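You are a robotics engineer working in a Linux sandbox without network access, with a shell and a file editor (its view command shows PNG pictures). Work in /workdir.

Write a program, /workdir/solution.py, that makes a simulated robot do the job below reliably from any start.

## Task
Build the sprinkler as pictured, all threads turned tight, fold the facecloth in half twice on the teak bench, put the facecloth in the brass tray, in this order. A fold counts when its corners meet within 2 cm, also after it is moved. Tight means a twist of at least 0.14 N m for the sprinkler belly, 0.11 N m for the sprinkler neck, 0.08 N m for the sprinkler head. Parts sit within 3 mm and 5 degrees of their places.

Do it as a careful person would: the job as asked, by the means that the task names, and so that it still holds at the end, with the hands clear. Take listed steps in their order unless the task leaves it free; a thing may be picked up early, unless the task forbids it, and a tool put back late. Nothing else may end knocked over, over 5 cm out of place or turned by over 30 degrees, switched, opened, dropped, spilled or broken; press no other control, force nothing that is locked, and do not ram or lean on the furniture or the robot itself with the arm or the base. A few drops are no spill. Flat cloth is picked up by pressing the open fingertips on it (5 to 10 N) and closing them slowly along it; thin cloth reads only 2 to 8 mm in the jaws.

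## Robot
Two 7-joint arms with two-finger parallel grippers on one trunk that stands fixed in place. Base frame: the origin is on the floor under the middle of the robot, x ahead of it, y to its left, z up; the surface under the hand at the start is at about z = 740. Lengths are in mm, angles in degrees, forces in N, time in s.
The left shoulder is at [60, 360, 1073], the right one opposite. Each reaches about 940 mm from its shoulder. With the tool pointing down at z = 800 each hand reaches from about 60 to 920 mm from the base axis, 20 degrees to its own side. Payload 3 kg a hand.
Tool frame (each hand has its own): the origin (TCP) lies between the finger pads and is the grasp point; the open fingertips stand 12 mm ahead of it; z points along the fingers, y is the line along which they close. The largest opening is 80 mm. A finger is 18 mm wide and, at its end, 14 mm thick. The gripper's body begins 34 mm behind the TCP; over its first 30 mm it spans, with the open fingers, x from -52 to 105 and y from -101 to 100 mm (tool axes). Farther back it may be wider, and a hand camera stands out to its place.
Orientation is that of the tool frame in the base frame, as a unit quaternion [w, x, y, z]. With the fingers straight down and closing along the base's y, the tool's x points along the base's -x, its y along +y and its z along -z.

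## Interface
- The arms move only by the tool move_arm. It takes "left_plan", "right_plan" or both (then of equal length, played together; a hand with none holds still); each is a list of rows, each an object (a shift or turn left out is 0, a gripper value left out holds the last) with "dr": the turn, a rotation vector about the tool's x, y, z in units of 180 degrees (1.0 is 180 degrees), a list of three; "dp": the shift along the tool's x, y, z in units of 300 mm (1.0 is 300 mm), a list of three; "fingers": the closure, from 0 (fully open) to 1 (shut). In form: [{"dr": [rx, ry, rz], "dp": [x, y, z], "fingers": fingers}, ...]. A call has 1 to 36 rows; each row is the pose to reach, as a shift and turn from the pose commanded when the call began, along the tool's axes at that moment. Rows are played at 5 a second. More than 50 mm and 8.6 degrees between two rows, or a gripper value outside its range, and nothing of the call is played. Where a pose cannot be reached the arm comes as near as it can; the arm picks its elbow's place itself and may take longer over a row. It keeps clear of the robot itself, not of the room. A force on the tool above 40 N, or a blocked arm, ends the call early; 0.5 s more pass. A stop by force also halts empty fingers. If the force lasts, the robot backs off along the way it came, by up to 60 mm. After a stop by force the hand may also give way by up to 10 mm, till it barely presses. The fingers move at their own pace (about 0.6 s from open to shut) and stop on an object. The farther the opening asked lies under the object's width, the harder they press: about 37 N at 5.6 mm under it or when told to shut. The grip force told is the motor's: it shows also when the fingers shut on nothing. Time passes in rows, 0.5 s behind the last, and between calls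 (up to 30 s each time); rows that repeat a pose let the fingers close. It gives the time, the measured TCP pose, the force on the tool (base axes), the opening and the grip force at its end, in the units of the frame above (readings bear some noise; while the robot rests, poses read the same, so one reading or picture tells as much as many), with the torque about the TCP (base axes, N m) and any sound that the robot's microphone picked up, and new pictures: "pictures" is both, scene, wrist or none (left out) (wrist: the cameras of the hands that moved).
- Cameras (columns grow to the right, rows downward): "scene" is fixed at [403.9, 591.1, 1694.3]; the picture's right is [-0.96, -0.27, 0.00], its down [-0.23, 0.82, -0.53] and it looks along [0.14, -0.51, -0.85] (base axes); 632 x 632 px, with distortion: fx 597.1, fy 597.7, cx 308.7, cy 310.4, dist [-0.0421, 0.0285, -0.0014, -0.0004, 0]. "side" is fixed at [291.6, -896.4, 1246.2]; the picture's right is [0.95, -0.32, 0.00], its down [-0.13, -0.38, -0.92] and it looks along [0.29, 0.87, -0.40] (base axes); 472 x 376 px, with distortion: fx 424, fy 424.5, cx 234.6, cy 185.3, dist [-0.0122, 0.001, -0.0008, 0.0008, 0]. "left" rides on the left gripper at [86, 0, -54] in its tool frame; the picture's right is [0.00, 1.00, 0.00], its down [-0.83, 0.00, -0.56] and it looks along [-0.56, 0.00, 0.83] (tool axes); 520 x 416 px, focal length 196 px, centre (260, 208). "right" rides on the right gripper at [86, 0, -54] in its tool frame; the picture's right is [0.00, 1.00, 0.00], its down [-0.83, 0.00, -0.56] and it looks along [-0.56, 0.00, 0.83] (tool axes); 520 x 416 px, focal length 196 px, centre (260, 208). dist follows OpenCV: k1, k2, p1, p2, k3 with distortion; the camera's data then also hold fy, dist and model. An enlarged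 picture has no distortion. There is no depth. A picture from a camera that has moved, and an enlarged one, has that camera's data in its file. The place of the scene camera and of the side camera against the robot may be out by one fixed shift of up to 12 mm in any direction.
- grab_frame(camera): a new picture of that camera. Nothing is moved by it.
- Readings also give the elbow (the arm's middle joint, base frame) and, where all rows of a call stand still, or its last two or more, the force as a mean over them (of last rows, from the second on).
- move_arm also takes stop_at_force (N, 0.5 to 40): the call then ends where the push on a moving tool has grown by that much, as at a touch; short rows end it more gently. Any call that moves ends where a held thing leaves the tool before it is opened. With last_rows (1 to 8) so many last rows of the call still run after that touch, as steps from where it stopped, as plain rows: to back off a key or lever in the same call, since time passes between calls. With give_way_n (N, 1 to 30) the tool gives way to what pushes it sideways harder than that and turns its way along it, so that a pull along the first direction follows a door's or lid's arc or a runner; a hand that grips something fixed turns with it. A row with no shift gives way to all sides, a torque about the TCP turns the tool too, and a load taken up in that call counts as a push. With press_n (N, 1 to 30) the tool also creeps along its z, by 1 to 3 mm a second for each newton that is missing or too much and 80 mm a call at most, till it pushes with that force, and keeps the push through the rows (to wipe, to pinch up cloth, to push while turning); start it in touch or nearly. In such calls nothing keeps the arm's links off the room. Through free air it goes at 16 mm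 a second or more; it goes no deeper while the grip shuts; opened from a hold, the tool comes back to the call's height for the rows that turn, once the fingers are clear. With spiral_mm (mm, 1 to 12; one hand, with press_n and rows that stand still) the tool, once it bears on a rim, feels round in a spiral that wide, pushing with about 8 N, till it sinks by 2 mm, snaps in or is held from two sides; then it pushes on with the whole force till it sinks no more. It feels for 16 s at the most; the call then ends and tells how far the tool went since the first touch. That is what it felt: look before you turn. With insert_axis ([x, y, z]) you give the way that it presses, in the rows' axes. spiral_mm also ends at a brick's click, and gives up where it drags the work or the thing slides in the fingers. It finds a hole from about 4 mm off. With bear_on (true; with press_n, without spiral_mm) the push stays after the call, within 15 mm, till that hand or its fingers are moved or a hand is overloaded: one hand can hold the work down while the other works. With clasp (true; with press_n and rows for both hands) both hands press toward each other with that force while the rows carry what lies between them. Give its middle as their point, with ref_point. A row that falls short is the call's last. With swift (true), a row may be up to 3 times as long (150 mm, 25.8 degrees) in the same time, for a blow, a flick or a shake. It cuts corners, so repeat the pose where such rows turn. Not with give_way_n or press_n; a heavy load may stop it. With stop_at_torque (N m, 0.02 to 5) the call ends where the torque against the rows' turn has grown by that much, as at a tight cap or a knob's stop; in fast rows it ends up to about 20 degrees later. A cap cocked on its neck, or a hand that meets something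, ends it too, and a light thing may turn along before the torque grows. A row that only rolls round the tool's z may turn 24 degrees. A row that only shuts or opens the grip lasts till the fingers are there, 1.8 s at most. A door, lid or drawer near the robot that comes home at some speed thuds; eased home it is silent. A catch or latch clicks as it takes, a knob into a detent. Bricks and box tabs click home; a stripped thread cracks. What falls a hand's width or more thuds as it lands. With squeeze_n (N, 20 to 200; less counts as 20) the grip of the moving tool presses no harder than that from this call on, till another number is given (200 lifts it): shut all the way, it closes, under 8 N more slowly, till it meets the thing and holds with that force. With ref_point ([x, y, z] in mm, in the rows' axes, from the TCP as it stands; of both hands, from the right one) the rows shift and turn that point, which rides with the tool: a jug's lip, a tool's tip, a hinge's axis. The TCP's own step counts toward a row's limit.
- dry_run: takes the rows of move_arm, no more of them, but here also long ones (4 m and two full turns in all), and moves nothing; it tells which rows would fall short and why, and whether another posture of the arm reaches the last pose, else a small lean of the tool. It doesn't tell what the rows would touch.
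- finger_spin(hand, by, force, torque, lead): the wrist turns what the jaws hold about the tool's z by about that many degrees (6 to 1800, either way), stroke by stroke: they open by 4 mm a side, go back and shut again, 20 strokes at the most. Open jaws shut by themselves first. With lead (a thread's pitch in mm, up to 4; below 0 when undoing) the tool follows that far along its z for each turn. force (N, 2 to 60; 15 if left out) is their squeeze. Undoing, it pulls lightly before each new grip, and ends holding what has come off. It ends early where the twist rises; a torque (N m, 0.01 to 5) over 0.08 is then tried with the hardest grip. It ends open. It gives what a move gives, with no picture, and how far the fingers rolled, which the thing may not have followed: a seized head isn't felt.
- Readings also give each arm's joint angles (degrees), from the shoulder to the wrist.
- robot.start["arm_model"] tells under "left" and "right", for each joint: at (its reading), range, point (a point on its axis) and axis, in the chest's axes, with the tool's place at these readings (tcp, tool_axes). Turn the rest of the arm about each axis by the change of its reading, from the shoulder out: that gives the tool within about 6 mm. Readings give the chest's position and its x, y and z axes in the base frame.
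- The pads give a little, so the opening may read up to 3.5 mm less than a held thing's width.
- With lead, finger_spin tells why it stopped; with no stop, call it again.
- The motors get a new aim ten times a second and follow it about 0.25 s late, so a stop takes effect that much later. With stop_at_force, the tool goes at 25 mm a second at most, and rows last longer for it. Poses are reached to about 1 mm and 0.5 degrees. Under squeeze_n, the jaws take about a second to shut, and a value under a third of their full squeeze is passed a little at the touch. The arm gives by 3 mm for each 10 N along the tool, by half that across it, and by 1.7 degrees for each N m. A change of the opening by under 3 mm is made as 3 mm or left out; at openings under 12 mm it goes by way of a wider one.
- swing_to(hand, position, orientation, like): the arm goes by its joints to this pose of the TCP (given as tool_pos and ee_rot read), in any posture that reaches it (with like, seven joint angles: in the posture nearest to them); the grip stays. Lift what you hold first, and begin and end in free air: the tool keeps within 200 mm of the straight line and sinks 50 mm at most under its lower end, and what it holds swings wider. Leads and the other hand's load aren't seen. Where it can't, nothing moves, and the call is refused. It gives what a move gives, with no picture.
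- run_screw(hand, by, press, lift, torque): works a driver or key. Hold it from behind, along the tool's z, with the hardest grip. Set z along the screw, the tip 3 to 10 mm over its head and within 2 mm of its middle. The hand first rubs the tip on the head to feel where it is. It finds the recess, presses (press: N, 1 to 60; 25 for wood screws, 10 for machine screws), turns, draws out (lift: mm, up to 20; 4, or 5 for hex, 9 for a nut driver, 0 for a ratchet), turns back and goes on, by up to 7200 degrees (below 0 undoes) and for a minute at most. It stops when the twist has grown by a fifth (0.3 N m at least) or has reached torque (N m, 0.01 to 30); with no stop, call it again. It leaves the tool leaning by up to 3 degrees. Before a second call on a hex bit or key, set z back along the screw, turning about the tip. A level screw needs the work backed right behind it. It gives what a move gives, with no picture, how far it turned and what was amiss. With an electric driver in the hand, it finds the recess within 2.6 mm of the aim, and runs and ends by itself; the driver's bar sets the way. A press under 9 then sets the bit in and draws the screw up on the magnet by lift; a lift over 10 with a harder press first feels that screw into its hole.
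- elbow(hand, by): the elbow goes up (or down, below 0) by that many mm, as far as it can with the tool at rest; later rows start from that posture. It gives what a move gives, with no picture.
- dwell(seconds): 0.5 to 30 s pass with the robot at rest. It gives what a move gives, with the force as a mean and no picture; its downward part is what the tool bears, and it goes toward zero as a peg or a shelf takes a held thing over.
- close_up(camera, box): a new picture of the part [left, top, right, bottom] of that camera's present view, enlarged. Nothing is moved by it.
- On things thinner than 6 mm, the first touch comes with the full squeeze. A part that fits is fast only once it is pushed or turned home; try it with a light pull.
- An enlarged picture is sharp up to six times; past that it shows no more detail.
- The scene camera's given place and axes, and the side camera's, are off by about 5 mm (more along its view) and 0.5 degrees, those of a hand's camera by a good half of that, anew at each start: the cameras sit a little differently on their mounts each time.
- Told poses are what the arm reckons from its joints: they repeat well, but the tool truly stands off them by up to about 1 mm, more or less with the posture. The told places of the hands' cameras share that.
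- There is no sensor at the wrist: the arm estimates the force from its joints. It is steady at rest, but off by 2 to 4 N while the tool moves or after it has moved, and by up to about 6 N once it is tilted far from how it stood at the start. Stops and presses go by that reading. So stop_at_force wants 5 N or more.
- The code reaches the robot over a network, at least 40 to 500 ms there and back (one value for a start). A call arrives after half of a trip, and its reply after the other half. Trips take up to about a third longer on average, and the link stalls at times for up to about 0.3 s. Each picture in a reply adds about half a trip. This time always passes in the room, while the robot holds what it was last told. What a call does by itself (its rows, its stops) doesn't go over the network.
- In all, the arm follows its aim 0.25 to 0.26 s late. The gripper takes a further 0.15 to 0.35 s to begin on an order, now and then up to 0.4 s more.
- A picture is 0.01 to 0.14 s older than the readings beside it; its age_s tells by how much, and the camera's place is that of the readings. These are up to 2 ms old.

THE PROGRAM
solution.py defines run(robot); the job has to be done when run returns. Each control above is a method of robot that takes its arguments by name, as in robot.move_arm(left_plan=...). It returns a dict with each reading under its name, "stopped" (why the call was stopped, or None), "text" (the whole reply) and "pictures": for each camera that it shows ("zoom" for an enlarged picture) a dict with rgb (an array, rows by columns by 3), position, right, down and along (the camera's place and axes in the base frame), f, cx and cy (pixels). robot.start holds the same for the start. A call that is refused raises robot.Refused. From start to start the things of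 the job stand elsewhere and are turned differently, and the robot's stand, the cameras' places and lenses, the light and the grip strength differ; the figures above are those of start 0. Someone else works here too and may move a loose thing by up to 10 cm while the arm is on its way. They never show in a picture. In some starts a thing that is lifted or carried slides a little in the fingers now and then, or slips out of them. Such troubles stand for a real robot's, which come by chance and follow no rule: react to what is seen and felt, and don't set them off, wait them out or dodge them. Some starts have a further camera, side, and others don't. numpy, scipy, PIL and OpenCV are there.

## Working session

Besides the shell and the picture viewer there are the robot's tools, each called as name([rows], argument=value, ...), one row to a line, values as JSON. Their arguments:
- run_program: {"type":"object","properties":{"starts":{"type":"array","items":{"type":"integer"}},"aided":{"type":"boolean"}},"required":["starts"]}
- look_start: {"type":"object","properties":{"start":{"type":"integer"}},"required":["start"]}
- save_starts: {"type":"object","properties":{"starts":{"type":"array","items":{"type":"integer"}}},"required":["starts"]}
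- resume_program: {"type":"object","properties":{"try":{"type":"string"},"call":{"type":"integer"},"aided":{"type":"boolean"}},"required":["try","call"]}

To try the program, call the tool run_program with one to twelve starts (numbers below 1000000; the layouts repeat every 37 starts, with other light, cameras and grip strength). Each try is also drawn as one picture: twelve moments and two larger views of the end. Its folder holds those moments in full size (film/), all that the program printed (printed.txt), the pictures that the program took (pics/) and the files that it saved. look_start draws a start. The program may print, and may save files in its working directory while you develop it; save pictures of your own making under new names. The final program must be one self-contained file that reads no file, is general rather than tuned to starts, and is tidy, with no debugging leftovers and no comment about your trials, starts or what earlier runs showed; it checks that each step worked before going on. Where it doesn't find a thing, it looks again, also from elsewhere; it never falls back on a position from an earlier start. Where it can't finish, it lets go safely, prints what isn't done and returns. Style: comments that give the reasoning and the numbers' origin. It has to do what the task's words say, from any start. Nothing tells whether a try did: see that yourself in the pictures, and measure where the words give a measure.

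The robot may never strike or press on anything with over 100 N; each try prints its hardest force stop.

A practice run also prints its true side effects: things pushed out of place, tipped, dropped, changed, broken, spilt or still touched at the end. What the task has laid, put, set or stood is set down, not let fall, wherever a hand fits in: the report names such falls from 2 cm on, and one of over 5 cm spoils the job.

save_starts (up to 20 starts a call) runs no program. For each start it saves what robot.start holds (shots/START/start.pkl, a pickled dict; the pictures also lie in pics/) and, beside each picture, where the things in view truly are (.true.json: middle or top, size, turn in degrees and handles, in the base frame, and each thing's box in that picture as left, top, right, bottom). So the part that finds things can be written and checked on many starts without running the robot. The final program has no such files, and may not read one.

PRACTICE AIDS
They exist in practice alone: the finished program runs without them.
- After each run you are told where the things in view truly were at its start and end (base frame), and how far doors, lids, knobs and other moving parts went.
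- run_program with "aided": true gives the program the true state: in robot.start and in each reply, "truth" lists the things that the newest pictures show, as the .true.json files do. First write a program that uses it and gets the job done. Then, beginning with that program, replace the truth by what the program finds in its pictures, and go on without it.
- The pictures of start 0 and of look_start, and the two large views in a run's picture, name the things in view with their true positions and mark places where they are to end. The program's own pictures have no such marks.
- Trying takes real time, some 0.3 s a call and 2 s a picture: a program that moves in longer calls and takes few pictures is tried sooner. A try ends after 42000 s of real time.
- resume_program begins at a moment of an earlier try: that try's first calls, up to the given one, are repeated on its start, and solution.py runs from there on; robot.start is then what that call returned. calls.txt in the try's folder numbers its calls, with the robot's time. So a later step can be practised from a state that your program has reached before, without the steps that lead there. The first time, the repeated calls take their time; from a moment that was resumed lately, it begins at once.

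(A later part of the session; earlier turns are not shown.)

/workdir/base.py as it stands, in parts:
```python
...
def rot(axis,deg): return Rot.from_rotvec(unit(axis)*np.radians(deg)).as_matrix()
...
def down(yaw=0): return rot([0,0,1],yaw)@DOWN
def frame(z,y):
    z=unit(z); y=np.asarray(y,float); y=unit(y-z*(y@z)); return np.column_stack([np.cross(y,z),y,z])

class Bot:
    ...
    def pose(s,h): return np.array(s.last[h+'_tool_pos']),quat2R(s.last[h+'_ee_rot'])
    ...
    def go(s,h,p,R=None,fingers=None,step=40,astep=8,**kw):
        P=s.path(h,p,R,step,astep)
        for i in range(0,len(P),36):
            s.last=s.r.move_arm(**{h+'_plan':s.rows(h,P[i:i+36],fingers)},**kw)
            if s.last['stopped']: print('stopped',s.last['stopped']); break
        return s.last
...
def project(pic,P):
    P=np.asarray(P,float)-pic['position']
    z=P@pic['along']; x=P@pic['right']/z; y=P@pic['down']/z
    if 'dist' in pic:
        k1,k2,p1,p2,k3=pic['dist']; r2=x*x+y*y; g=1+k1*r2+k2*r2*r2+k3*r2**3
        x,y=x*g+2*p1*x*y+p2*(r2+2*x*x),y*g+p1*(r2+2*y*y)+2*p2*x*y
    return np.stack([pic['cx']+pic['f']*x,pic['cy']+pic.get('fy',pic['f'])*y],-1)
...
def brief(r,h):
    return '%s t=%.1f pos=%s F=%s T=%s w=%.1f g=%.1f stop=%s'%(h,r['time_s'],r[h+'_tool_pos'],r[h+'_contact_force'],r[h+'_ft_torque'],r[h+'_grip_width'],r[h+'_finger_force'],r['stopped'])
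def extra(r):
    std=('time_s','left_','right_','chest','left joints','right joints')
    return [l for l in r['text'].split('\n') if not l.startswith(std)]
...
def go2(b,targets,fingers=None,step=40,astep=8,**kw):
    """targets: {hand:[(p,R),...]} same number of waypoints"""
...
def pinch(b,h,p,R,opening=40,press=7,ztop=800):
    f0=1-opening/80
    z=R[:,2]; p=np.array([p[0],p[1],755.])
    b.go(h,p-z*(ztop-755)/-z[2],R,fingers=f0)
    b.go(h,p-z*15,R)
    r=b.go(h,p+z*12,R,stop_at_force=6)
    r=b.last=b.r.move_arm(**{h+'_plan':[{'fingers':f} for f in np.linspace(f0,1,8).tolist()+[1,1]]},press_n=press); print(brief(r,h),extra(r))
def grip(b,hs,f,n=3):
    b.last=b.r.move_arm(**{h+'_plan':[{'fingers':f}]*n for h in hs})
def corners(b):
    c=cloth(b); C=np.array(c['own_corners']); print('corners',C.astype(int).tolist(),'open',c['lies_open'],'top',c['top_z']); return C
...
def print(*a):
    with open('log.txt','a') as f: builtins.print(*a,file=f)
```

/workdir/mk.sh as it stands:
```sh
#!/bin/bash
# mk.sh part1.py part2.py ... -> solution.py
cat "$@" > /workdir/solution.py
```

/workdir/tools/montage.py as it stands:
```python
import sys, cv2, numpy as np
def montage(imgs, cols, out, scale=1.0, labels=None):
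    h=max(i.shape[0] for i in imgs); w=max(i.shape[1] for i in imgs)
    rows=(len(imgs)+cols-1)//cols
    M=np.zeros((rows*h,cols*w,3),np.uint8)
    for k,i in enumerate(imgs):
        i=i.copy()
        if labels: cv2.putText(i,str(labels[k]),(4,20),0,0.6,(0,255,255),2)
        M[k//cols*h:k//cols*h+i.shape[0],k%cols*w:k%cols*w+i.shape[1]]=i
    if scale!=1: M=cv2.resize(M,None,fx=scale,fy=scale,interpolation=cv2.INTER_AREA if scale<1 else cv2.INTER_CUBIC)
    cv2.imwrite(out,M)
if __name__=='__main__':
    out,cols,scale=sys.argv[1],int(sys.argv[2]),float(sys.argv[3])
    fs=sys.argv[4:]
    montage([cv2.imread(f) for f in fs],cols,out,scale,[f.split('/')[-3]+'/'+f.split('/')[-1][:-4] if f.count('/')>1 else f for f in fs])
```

run_program(starts=[2,7,16], aided=true)

```text
start 2: the program ran to its end; ended at 103 s after 37 calls; force stops 0; side effects: face towel is still touched; picture: runs/008_start2/film.png
truly, at the start (base frame, mm): sprinkler foot middle [518.0, 261.0, 769.0], turned 10.0 degrees; sieve thimble middle [394.0, 394.0, 762.0], turned 51.0 degrees; petal collar middle [397.0, 349.0, 755.0], turned -93.0 degrees; sprinkler belly middle [638.0, 362.0, 786.0], turned -90.0 degrees; sprinkler neck middle [660.0, 236.0, 761.0], turned -8.0 degrees; sprinkler head middle [472.0, 376.0, 763.0], turned -154.0 degrees; facecloth middle [687.0, -294.0, 759.0], its own corners [[634.0, -196.0, 760.0], [725.0, -187.0, 743.0], [728.0, -241.0, 753.0], [582.0, -333.0, 750.0]], 28% lying open; teak bench top [733.0, 178.0, 740.0], turned -90.0 degrees; towel tray top [535.0, 10.0, 744.0], turned -75.0 degrees; sprinkler board middle [538.0, 307.0, 745.0], turned -90.0 degrees; brass tray middle [535.0, 10.0, 749.0], turned -75.0 degrees
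truly, at the end (base frame, mm): sprinkler foot middle [518.0, 261.0, 769.0], turned 10.0 degrees; sieve thimble middle [394.0, 394.0, 762.0], turned 51.0 degrees; petal collar middle [397.0, 349.0, 755.0], turned -93.0 degrees; sprinkler belly middle [638.0, 362.0, 786.0], turned -90.0 degrees; sprinkler neck middle [660.0, 236.0, 761.0], turned -8.0 degrees; sprinkler head middle [472.0, 376.0, 763.0], turned -154.0 degrees; facecloth middle [579.0, -293.0, 1000.0], its own corners [[553.0, -342.0, 1001.0], [554.0, -296.0, 1228.0], [633.0, -363.0, 877.0], [560.0, -247.0, 772.0]], 15% lying open; teak bench top [733.0, 178.0, 740.0], turned -90.0 degrees; towel tray top [535.0, 10.0, 744.0], turned -75.0 degrees; brass tray middle [535.0, 10.0, 749.0], turned -75.0 degrees; sprinkler board middle [538.0, 307.0, 745.0], turned -90.0 degrees

start 7: the program ran to its end; ended at 93 s after 37 calls; force stops 0; side effects: face towel is still touched; picture: runs/008_start7/film.png
truly, at the start (base frame, mm): sprinkler foot middle [630.0, 219.0, 769.0], turned -180.0 degrees; sieve thimble middle [385.0, 373.0, 762.0], turned 128.0 degrees; petal collar middle [467.0, 228.0, 755.0], turned -49.0 degrees; sprinkler belly middle [616.0, 307.0, 776.0], turned -50.0 degrees; sprinkler neck middle [540.0, 267.0, 761.0], turned -30.0 degrees; sprinkler head middle [459.0, 294.0, 763.0], turned 160.0 degrees; facecloth middle [685.0, -406.0, 760.0], its own corners [[686.0, -300.0, 769.0], [771.0, -332.0, 743.0], [745.0, -379.0, 750.0], [567.0, -401.0, 746.0]], 28% lying open; teak bench top [733.0, 128.0, 740.0], turned -90.0 degrees; towel tray top [499.0, 25.0, 744.0], turned -86.0 degrees; sprinkler board middle [532.0, 278.0, 745.0], turned -87.0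 degrees; brass tray middle [499.0, 25.0, 749.0], turned -86.0 degrees; sprinkler leaflet middle [868.0, 131.0, 873.0], turned -101.0 degrees
truly, at the end (base frame, mm): sprinkler foot middle [630.0, 219.0, 769.0], turned -180.0 degrees; sieve thimble middle [385.0, 373.0, 762.0], turned 128.0 degrees; petal collar middle [467.0, 228.0, 755.0], turned -49.0 degrees; sprinkler belly middle [616.0, 307.0, 776.0], turned -50.0 degrees; sprinkler neck middle [540.0, 267.0, 761.0], turned -30.0 degrees; sprinkler head middle [459.0, 294.0, 763.0], turned 160.0 degrees; facecloth middle [571.0, -311.0, 998.0], its own corners [[529.0, -359.0, 1007.0], [559.0, -312.0, 1227.0], [581.0, -413.0, 876.0], [554.0, -249.0, 770.0]], 16% lying open; teak bench top [733.0, 128.0, 740.0], turned -90.0 degrees; towel tray top [499.0, 25.0, 744.0], turned -86.0 degrees; brass tray middle [499.0, 25.0, 749.0], turned -86.0 degrees; sprinkler board middle [532.0, 278.0, 745.0], turned -87.0 degrees

start 16: the program ran to its end; ended at 97 s after 37 calls; force stops 0; side effects: face towel is still touched; picture: runs/008_start16/film.png
truly, at the start (base frame, mm): sprinkler foot middle [445.0, 194.0, 769.0], turned -90.0 degrees; sieve thimble middle [354.0, 310.0, 762.0], turned -123.0 degrees; petal collar middle [349.0, 164.0, 755.0], turned -148.0 degrees; sprinkler belly middle [471.0, 320.0, 776.0], turned 66.0 degrees; sprinkler neck middle [515.0, 213.0, 765.0], turned -154.0 degrees; sprinkler head middle [278.0, 408.0, 753.0], turned 52.0 degrees; facecloth middle [566.0, -425.0, 760.0], its own corners [[510.0, -325.0, 763.0], [603.0, -316.0, 743.0], [597.0, -358.0, 751.0], [468.0, -459.0, 743.0]], 28% lying open; teak bench top [633.0, 128.0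, 740.0], turned -90.0 degrees; towel tray top [457.0, -3.0, 744.0], turned -95.0 degrees; sprinkler leaflet middle [772.0, 159.0, 873.0], turned -100.0 degrees; brass tray middle [457.0, -3.0, 749.0], turned -95.0 degrees; sprinkler board middle [424.0, 256.0, 745.0], turned -90.0 degrees
truly, at the end (base frame, mm): sprinkler foot middle [445.0, 194.0, 769.0], turned -90.0 degrees; sieve thimble middle [354.0, 310.0, 762.0], turned -123.0 degrees; petal collar middle [349.0, 164.0, 755.0], turned -148.0 degrees; sprinkler belly middle [471.0, 320.0, 776.0], turned 66.0 degrees; sprinkler neck middle [515.0, 213.0, 765.0], turned -154.0 degrees; sprinkler head middle [278.0, 408.0, 753.0], turned 52.0 degrees; facecloth middle [467.0, -323.0, 1001.0], its own corners [[457.0, -390.0, 1006.0], [454.0, -328.0, 1228.0], [491.0, -403.0, 873.0], [435.0, -277.0, 772.0]], 16% lying open; teak bench top [633.0, 128.0, 740.0], turned -90.0 degrees; towel tray top [457.0, -3.0, 744.0], turned -95.0 degrees; brass tray middle [457.0, -3.0, 749.0], turned -95.0 degrees; sprinkler board middle [424.0, 256.0, 745.0], turned -90.0 degrees
```

```bash
cd /workdir; for d in $(ls -d runs/* | tail -3); do echo $d; grep -E "rel|\['" $d/log.txt | cut -c1-200; done;  python3 tools/montage.py v/a.png 4 1 $(for d in $(ls -d runs/* | tail -3); do ls $d/o_*.png; done)
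```

```text
runs/008_start16
rel [[10, 8, -242], [13, 0, -15], [-21, 111, -362], [-13, -79, -470]]
rel [[24, 39, -233], [12, 1, -14], [-58, 66, -366], [-1, -60, -470]]
rel [[24, 17, -235], [11, 1, -14], [-74, 50, -366], [0, -56, -471]]
rel [[27, 33, -233], [9, 0, -14], [-72, 74, -362], [3, -54, -469]]
runs/008_start2
rel [[9, 10, -240], [12, 0, -13], [-30, 106, -363], [-5, -68, -470]]
['right hand out of reach, approached as far as the arm can: row 30 (row 30: the arm is stretched; short by 9.0 mm and 0.0 degrees)']
rel [[30, 49, -229], [11, 0, -12], [-73, 26, -364], [-2, -55, -469]]
['right hand out of reach, approached as far as the arm can: row 31 (row 31: the arm is stretched; short by 9.0 mm and 0.0 degrees)']
rel [[22, 47, -227], [9, 0, -11], [-75, 24, -365], [-4, -59, -469]]
['right hand out of reach, approached as far as the arm can: row 31 (row 31: the arm is stretched; short by 13.0 mm and 0.0 degrees)']
rel [[-25, 55, -234], [9, 1, -12], [-62, 81, -361], [3, -42, -470]]
['right hand out of reach, approached as far as the arm can: row 31 (row 31: the arm is stretched; short by 10.0 mm and 0.0 degrees)']
runs/008_start7
rel [[23, -3, -238], [9, 0, -14], [-17, 81, -369], [-21, -52, -472]]
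['right hand out of reach, approached as far as the arm can: row 30 (row 30: the arm is stretched; short by 6.0 mm and 0.0 degrees)']
rel [[14, 55, -233], [7, 1, -12], [-46, 87, -362], [13, -72, -468]]
['right hand out of reach, approached as far as the arm can: row 31 (row 31: the arm is stretched; short by 6.0 mm and 0.0 degrees)']
rel [[15, 19, -234], [4, 1, -11], [-52, 82, -362], [-20, -65, -470]]
['right hand out of reach, approached as far as the arm can: row 31 (row 31: the arm is stretched; short by 8.0 mm and 0.0 degrees)']
rel [[13, 18, -233], [3, 1, -12], [-31, 92, -365], [-18, -48, -470]]
['right hand out of reach, approached as far as the arm can: row 31 (row 31: the arm is stretched; short by 12.0 mm and 0.0 degrees)']
```

View /workdir/v/a.png

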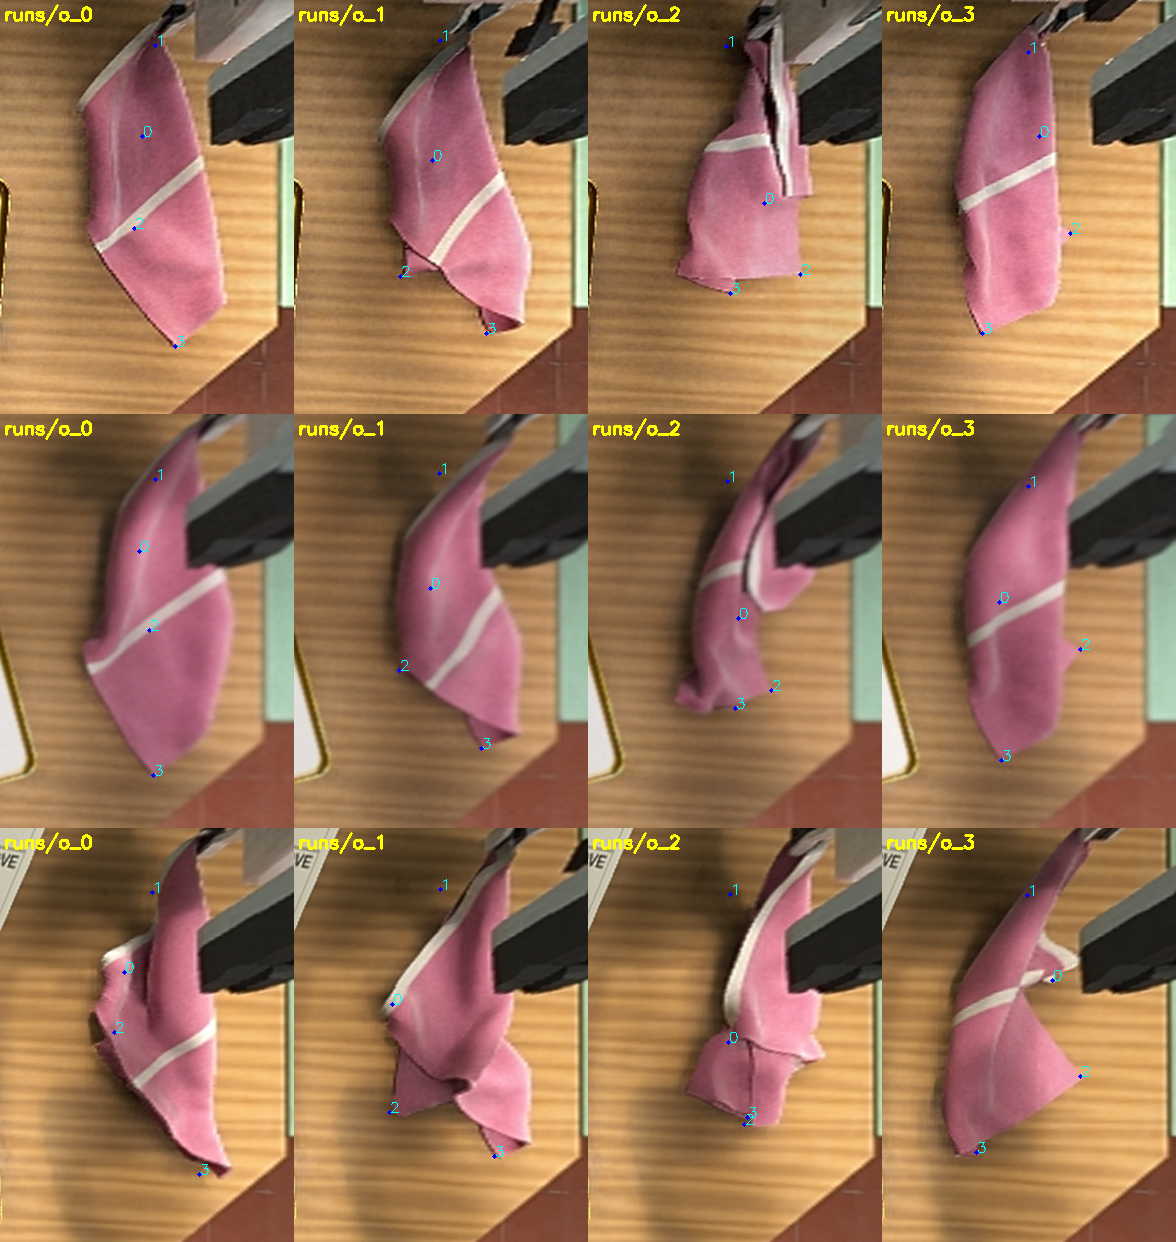

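```bash
cd /workdir
cat >> base.py <<'E'
def oshot(b,h,name,x0,yc,C=None,res=1.0,z=745):
    pic=b.r.grab_frame(camera=h)['pictures'][h]
    xs=np.arange(x0+540,x0,-res); ys=np.arange(yc+200,yc-200,-res)
    X,Y=np.meshgrid(xs,ys,indexing='ij')
    uv=project(pic,np.stack([X,Y,np.full_like(X,z)],-1)).astype(np.float32)
    im=cv2.remap(pic['rgb'][:,:,::-1],uv[...,0]-0.5,uv[...,1]-0.5,cv2.INTER_CUBIC)
    for j,q in enumerate(C if C is not None else []):
        u=(int((yc+200-q[1])/res),int((x0+540-q[0])/res)); cv2.circle(im,u,2,(255,0,0),-1); cv2.putText(im,str(j),u,0,0.5,(255,255,0),1)
    cv2.imwrite(name+'.png',im)
def hdir(az): return np.array([np.cos(np.radians(az)),np.sin(np.radians(az)),0])
def azim(v): return np.degrees(np.arctan2(v[1],v[0]))
def wrap(a): return (a+180)%360-180
Z=np.array([0,0,1.])
E
cat > e1.py <<'E'

def run(robot):
    b=Bot(robot); h='right'
    T={t['name']:t for t in robot.start['truth']}
    C=np.array(T['facecloth']['own_corners'])
    tray=np.array(T['brass tray']['centre']); x0=T['teak bench']['top'][0]-390; yR=T['teak bench']['top'][1]-647
    ty=np.radians(T['brass tray']['yaw']+90); yL=tray[1]-105*np.cos(ty)-140*abs(np.sin(ty))
    cen=np.array(T['facecloth']['centre'])
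    d=C[1]-cen; a=np.degrees(np.arctan2(d[1],d[0]))-50   # hem direction
    Rz=rot([0,0,1],a)
    p=C[1]+Rz@np.array([-13,-12,0])
    R=down(a)
    b.go(h,[p[0],p[1],900],R,fingers=0.5)
    pinch(b,h,p,R)
    grip(b,[h],1)
    b.go(h,[cen[0],cen[1],1000],R,step=25)
    yc=(yL+yR)/2
    P=np.array([x0+250,yL-130,1290])
    az=-50; u=hdir(az); yaw=az+90
    b.go(h,P,down(yaw),step=25); robot.dwell(seconds=1)
    C=corners(b)
    yaw+=wrap(az+180-azim(C[2]-P))
    b.go(h,P,down(yaw),astep=5); print('yaw',yaw)
    Rl=frame(u,np.cross(u,Z))
    b.go('left',P-u*260-Z*200,Rl); print(brief(b.last,'left'),extra(b.last),b.last['left_joint angles'])
    C=corners(b)
    g=C[2]+u*12+Z*12
    b.go('left',g-u*80,Rl,pictures='wrist'); print(brief(b.last,'left'),extra(b.last))
    C=corners(b); g=C[2]+u*12+Z*12
    b.go('left',g,Rl,step=20,pictures='wrist'); C=corners(b)
    grip(b,['left'],1,8); print(brief(b.last,'left')); robot.grab_frame(camera='left')
    # stretch
    e=hdir(-20); s=np.cross(e,Z)
    A=np.array([x0+90,yL-30,740]); B=A+e*355
    Rr=b.pose('right')[1]
    Rl2=frame(-Z,np.cross(e,Z)); 
    print('right yaw now',yaw,'target',-20+90,-20-90)
    Rr2=down(-20+90)
    H=1060
    mid=(A+B)/2+Z*(H-740)
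    go2(b,{'left':[(g+Z*100-u*100,frame(u-Z,np.cross(u,Z))),(A+Z*(H-740),Rl2)],'right':[(P-Z*120,Rr),(B+Z*(H-740),Rr2)]},step=25,astep=6)
    print(brief(b.last,'left'),brief(b.last,'right'),b.last['left_joint angles'],b.last['right_joint angles']); C=corners(b)
    robot.grab_frame(camera='left'); robot.grab_frame(camera='side')
    def at(sv,hv,tilt=0): return {'left':(A+s*sv+Z*hv,rot(e,-tilt)@Rl2),'right':(B+s*sv+Z*hv,Rr2)}
    def path(pts,**kw):
        w=[at(*q) for q in pts]; return go2(b,{k:[x[k] for x in w] for k in('left','right')},**kw)
    path([(-40,280),(165,110,20)],step=15)
    print(brief(b.last,'left'),brief(b.last,'right')); C=corners(b)
    robot.grab_frame(camera='left'); robot.grab_frame(camera='side')
    A=C[3]+e*12; B=C[0]-e*12; A[2]=B[2]=740
    path([(110,110,15),(40,55),(12,22)],step=15); C=corners(b)
    robot.grab_frame(camera='side')
    grip(b,['left','right'],0.4,5)
    path([(0,100)]); C=corners(b)
    b.go('left',[450,100,1100],None)
    b.go('right',[x0+240,yc,1080],down(0)); oshot(b,'right','o_1',x0,yc,C)
E
./mk.sh base.py e1.py
```

```text
(no output)
```

run_program(starts=[10,28], aided=true)

```text
start 10: the program ran to its end; ended at 57 s after 36 calls; force stops 0; side effects: none; picture: runs/009_start10/film.png
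truly, at the start (base frame, mm): sprinkler foot middle [508.0, 195.0, 769.0], turned -90.0 degrees; sieve thimble middle [374.0, 358.0, 762.0], turned 14.0 degrees; petal collar middle [423.0, 178.0, 755.0], turned 12.0 degrees; sprinkler belly middle [605.0, 258.0, 776.0], turned 52.0 degrees; sprinkler neck middle [510.0, 294.0, 761.0], turned -36.0 degrees; sprinkler head middle [374.0, 280.0, 763.0], turned -147.0 degrees; facecloth middle [660.0, -343.0, 761.0], its own corners [[595.0, -261.0, 769.0], [679.0, -233.0, 743.0], [692.0, -277.0, 746.0], [563.0, -405.0, 745.0]], 27% lying open; teak bench top [683.0, 128.0, 740.0], turned -90.0 degrees; towel tray top [525.0, -38.0, 744.0], turned -89.0 degrees; sprinkler board middle [488.0, 257.0, 745.0], turned -90.0 degrees; brass tray middle [525.0, -38.0, 749.0], turned -89.0 degrees; sprinkler leaflet middle [797.0, 40.0, 873.0], turned -95.0 degrees
truly, at the end (base frame, mm): sprinkler foot middle [508.0, 195.0, 769.0], turned -90.0 degrees; sieve thimble middle [374.0, 358.0, 762.0], turned 14.0 degrees; petal collar middle [423.0, 178.0, 755.0], turned 12.0 degrees; sprinkler belly middle [605.0, 258.0, 776.0], turned 52.0 degrees; sprinkler neck middle [510.0, 294.0, 761.0], turned -36.0 degrees; sprinkler head middle [374.0, 280.0, 763.0], turned -147.0 degrees; facecloth middle [577.0, -293.0, 766.0], its own corners [[495.0, -261.0, 743.0], [506.0, -273.0, 773.0], [546.0, -210.0, 743.0], [618.0, -291.0, 742.0]], 20% lying open; teak bench top [683.0, 128.0, 740.0], turned -90.0 degrees; towel tray top [525.0, -38.0, 744.0], turned -89.0 degrees; brass tray middle [525.0, -38.0, 749.0], turned -89.0 degrees; sprinkler board middle [488.0, 257.0, 745.0], turned -90.0 degrees; sprinkler leaflet middle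 [797.0, 40.0, 873.0], turned -95.0 degrees

start 28: the program ran to its end; ended at 59 s after 36 calls; force stops 0; side effects: none; picture: runs/009_start28/film.png
truly, at the start (base frame, mm): sprinkler foot middle [608.0, 149.0, 769.0], turned -88.0 degrees; sieve thimble middle [441.0, 326.0, 752.0], turned 93.0 degrees; petal collar middle [500.0, 202.0, 755.0], turned 129.0 degrees; sprinkler belly middle [706.0, 241.0, 776.0], turned -84.0 degrees; sprinkler neck middle [602.0, 255.0, 761.0], turned 78.0 degrees; sprinkler head middle [527.0, 62.0, 753.0], turned 100.0 degrees; facecloth middle [663.0, -466.0, 762.0], its own corners [[642.0, -361.0, 770.0], [731.0, -375.0, 743.0], [721.0, -416.0, 749.0], [546.0, -491.0, 748.0]], 26% lying open; teak bench top [783.0, 78.0, 740.0], turned -90.0 degrees; towel tray top [603.0, -103.0, 744.0], turned -104.0 degrees; sprinkler board middle [586.0, 211.0, 745.0], turned -88.0 degrees; brass tray middle [603.0, -103.0, 749.0], turned -104.0 degrees; sprinkler leaflet middle [904.0, 132.0, 873.0], turned -94.0 degrees
truly, at the end (base frame, mm): sprinkler foot middle [608.0, 149.0, 769.0], turned -88.0 degrees; sieve thimble middle [441.0, 326.0, 752.0], turned 93.0 degrees; petal collar middle [500.0, 202.0, 755.0], turned 129.0 degrees; sprinkler belly middle [706.0, 241.0, 776.0], turned -84.0 degrees; sprinkler neck middle [602.0, 255.0, 761.0], turned 78.0 degrees; sprinkler head middle [527.0, 62.0, 753.0], turned 100.0 degrees; facecloth middle [654.0, -386.0, 764.0], its own corners [[548.0, -384.0, 743.0], [547.0, -383.0, 748.0], [614.0, -312.0, 750.0], [675.0, -436.0, 744.0]], 20% lying open; teak bench top [783.0, 78.0, 740.0], turned -90.0 degrees; towel tray top [603.0, -103.0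, 744.0], turned -104.0 degrees; sprinkler board middle [586.0, 211.0, 745.0], turned -88.0 degrees; brass tray middle [603.0, -103.0, 749.0], turned -104.0 degrees
```

```bash
cd /workdir; for d in $(ls -d runs/* | tail -2); do echo $d; tail -n +3 $d/log.txt | cut -c1-330; done;  python3 tools/montage.py v/a.png 6 0.6 $(for d in $(ls -d runs/* | tail -2); do ls $d/pics/*{left,side}.png | grep -v /000_ | sort; ls $d/o_*.png; done)
```

```text
runs/009_start10
corners [[496, -224, 1060], [550, -267, 1277], [498, -186, 925], [604, -318, 823]] open 0.16 top 1291.0
yaw 53.2883776287818
left t=30.0 pos=[387.0, -51.7, 1086.2] F=[1.0, -0.1, 1.1] T=[0.25, 0.11, -0.08] w=79.9 g=0.1 stop=None ['left hand out of reach, approached as far as the arm can: row 18 (row 18: joint 5 at its end (1 is at the shoulder); short by 13.0 mm and 7.0 degrees)'] [23.1, -17.6, 27.1, 150.3, 163.5, 41.7, 10.5]
corners [[483, -236, 1061], [550, -266, 1278], [499, -202, 923], [619, -292, 824]] open 0.15 top 1292.0
left t=31.7 pos=[389.0, -52.8, 1083.1] F=[1.1, 0.1, 1.2] T=[0.27, 0.13, 0.0] w=79.9 g=0.0 stop=None ['left hand out of reach, approached as far as the arm can: row 1 (row 1: joint 5 at its end (1 is at the shoulder); short by 35.0 mm and 3.0 degrees)']
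corners [[483, -236, 1060], [550, -266, 1278], [503, -200, 923], [618, -292, 824]] open 0.15 top 1292.0
corners [[486, -236, 1060], [550, -266, 1278], [502, -201, 923], [620, -292, 824]] open 0.15 top 1292.0
left t=37.0 pos=[393.6, -58.8, 1077.8] F=[0.0, 1.9, 2.0] T=[0.33, 0.06, 0.01] w=0.0 g=32.6 stop=None
right yaw now 53.2883776287818 target 70 -110
['left hand out of reach, approached as far as the arm can: row 9 (row 9: joint 7 at its end (1 is at the shoulder); short by 8.0 mm and 5.0 degrees)']
left t=40.2 pos=[446.2, -133.5, 1036.1] F=[2.9, -1.3, 1.6] T=[0.31, 0.26, -0.02] w=0.0 g=32.6 stop=None right t=40.2 pos=[562.3, -278.9, 1157.8] F=[0.1, -0.1, 0.1] T=[0.05, 0.02, -0.12] w=3.7 g=42.2 stop=None [-61.1, -18.5, 119.4, 125.9, 80.1, 4.8, 118.5] [2.8, -9.5, 5.9, 116.5, 1.0, 73.0, -47.2]
corners [[504, -254, 923], [568, -270, 1145], [533, -229, 785], [619, -290, 743]] open 0.15 top 1159.0
['left hand out of reach, approached as far as the arm can: row 2 (row 2: joint 7 at its end (1 is at the shoulder); short by 6.0 mm and 6.0 degrees)']
left t=42.7 pos=[444.9, -132.9, 1035.2] F=[2.3, -0.9, 0.7] T=[0.08, 0.26, -0.06] w=0.0 g=32.4 stop=None right t=42.7 pos=[585.2, -276.4, 1140.0] F=[0.3, -0.9, -0.4] T=[0.15, -0.09, -0.1] w=3.7 g=42.2 stop=None
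corners [[521, -248, 907], [591, -267, 1127], [519, -208, 773], [619, -290, 743]] open 0.15 top 1141.0
['left hand out of reach, approached as far as the arm can: row 1 (row 1: joint 7 at its end (1 is at the shoulder); short by 14.0 mm and 2.0 degrees)']
corners [[521, -249, 895], [586, -269, 1115], [551, -216, 757], [619, -290, 743]] open 0.15 top 1129.0
['left hand out of reach, approached as far as the arm can: row 1 (row 1: joint 7 at its end (1 is at the shoulder); short by 38.0 mm and 6.0 degrees)']
corners [[495, -261, 743], [506, -273, 773], [546, -210, 743], [618, -291, 742]] open 0.2 top 814.0
runs/009_start28
corners [[544, -397, 1060], [649, -362, 1277], [562, -301, 927], [674, -441, 823]] open 0.14 top 1291.0
yaw 29.909825244990458
left t=30.3 pos=[482.7, -140.0, 1083.0] F=[-2.1, 0.8, -2.1] T=[0.02, -0.09, 0.16] w=80.0 g=0.0 stop=None ['left hand out of reach, approached as far as the arm can: row 18 (row 18: joint 5 at its end (1 is at the shoulder); short by 13.0 mm and 5.0 degrees)'] [36.8, 5.8, 11.7, 125.8, 164.0, 37.5, 2.3]
corners [[549, -407, 1058], [650, -363, 1277], [565, -285, 930], [684, -429, 823]] open 0.14 top 1291.0
left t=31.7 pos=[482.8, -141.9, 1081.3] F=[-0.9, 0.5, -1.6] T=[0.26, -0.13, 0.2] w=80.0 g=0.0 stop=None ['left hand out of reach, approached as far as the arm can: row 1 (row 1: joint 5 at its end (1 is at the shoulder); short by 32.0 mm and 3.0 degrees)']
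corners [[546, -402, 1058], [650, -363, 1277], [569, -283, 929], [679, -433, 823]] open 0.14 top 1291.0
corners [[546, -399, 1058], [650, -363, 1277], [570, -285, 929], [674, -436, 823]] open 0.14 top 1291.0
left t=38.7 pos=[491.2, -153.3, 1070.6] F=[-4.1, 0.2, -3.2] T=[-0.01, -0.31, 0.57] w=0.0 g=26.4 stop=None
right yaw now 29.909825244990458 target 70 -110
['left hand out of reach, approached as far as the arm can: row 9 (row 9: joint 5, 6 at its end (1 is at the shoulder); short by 5.0 mm and 4.0 degrees)']
left t=43.7 pos=[510.3, -217.5, 1040.7] F=[-2.1, -0.7, -0.6] T=[0.22, -0.13, 0.08] w=0.0 g=26.5 stop=None right t=43.7 pos=[662.5, -371.1, 1157.3] F=[0.8, -1.7, -1.1] T=[0.32, 0.22, 0.07] w=4.9 g=7.5 stop=None [48.9, 38.7, 9.0, 66.5, 163.5, -32.5, 16.5] [-3.9, 7.4, 3.0, 96.3, -0.2, 76.5, -35.3]
corners [[567, -410, 926], [669, -365, 1144], [598, -289, 793], [675, -435, 745]] open 0.13 top 1158.0
['left hand out of reach, approached as far as the arm can: row 1 (row 1: joint 5, 6 at its end (1 is at the shoulder); short by 2.0 mm and 3.0 degrees)']
left t=46.1 pos=[509.8, -216.9, 1039.8] F=[-0.8, -0.7, -1.2] T=[0.08, 0.06, 0.02] w=0.0 g=26.6 stop=None right t=46.1 pos=[673.7, -369.6, 1148.6] F=[1.6, -0.8, 0.8] T=[-0.05, 0.16, 0.1] w=4.9 g=7.9 stop=None
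corners [[582, -409, 916], [680, -364, 1135], [614, -289, 783], [675, -435, 744]] open 0.13 top 1149.0
['left hand out of reach, approached as far as the arm can: row 1 (row 1: joint 5, 6 at its end (1 is at the shoulder); short by 12.0 mm and 2.0 degrees)']
corners [[589, -425, 903], [675, -369, 1125], [599, -313, 771], [675, -436, 745]] open 0.14 top 1138.0
['left hand out of reach, approached as far as the arm can: row 1 (row 1: joint 5, 6 at its end (1 is at the shoulder); short by 35.0 mm and 5.0 degrees)']
corners [[548, -384, 743], [547, -383, 748], [614, -312, 750], [675, -436, 744]] open 0.2 top 817.0
```

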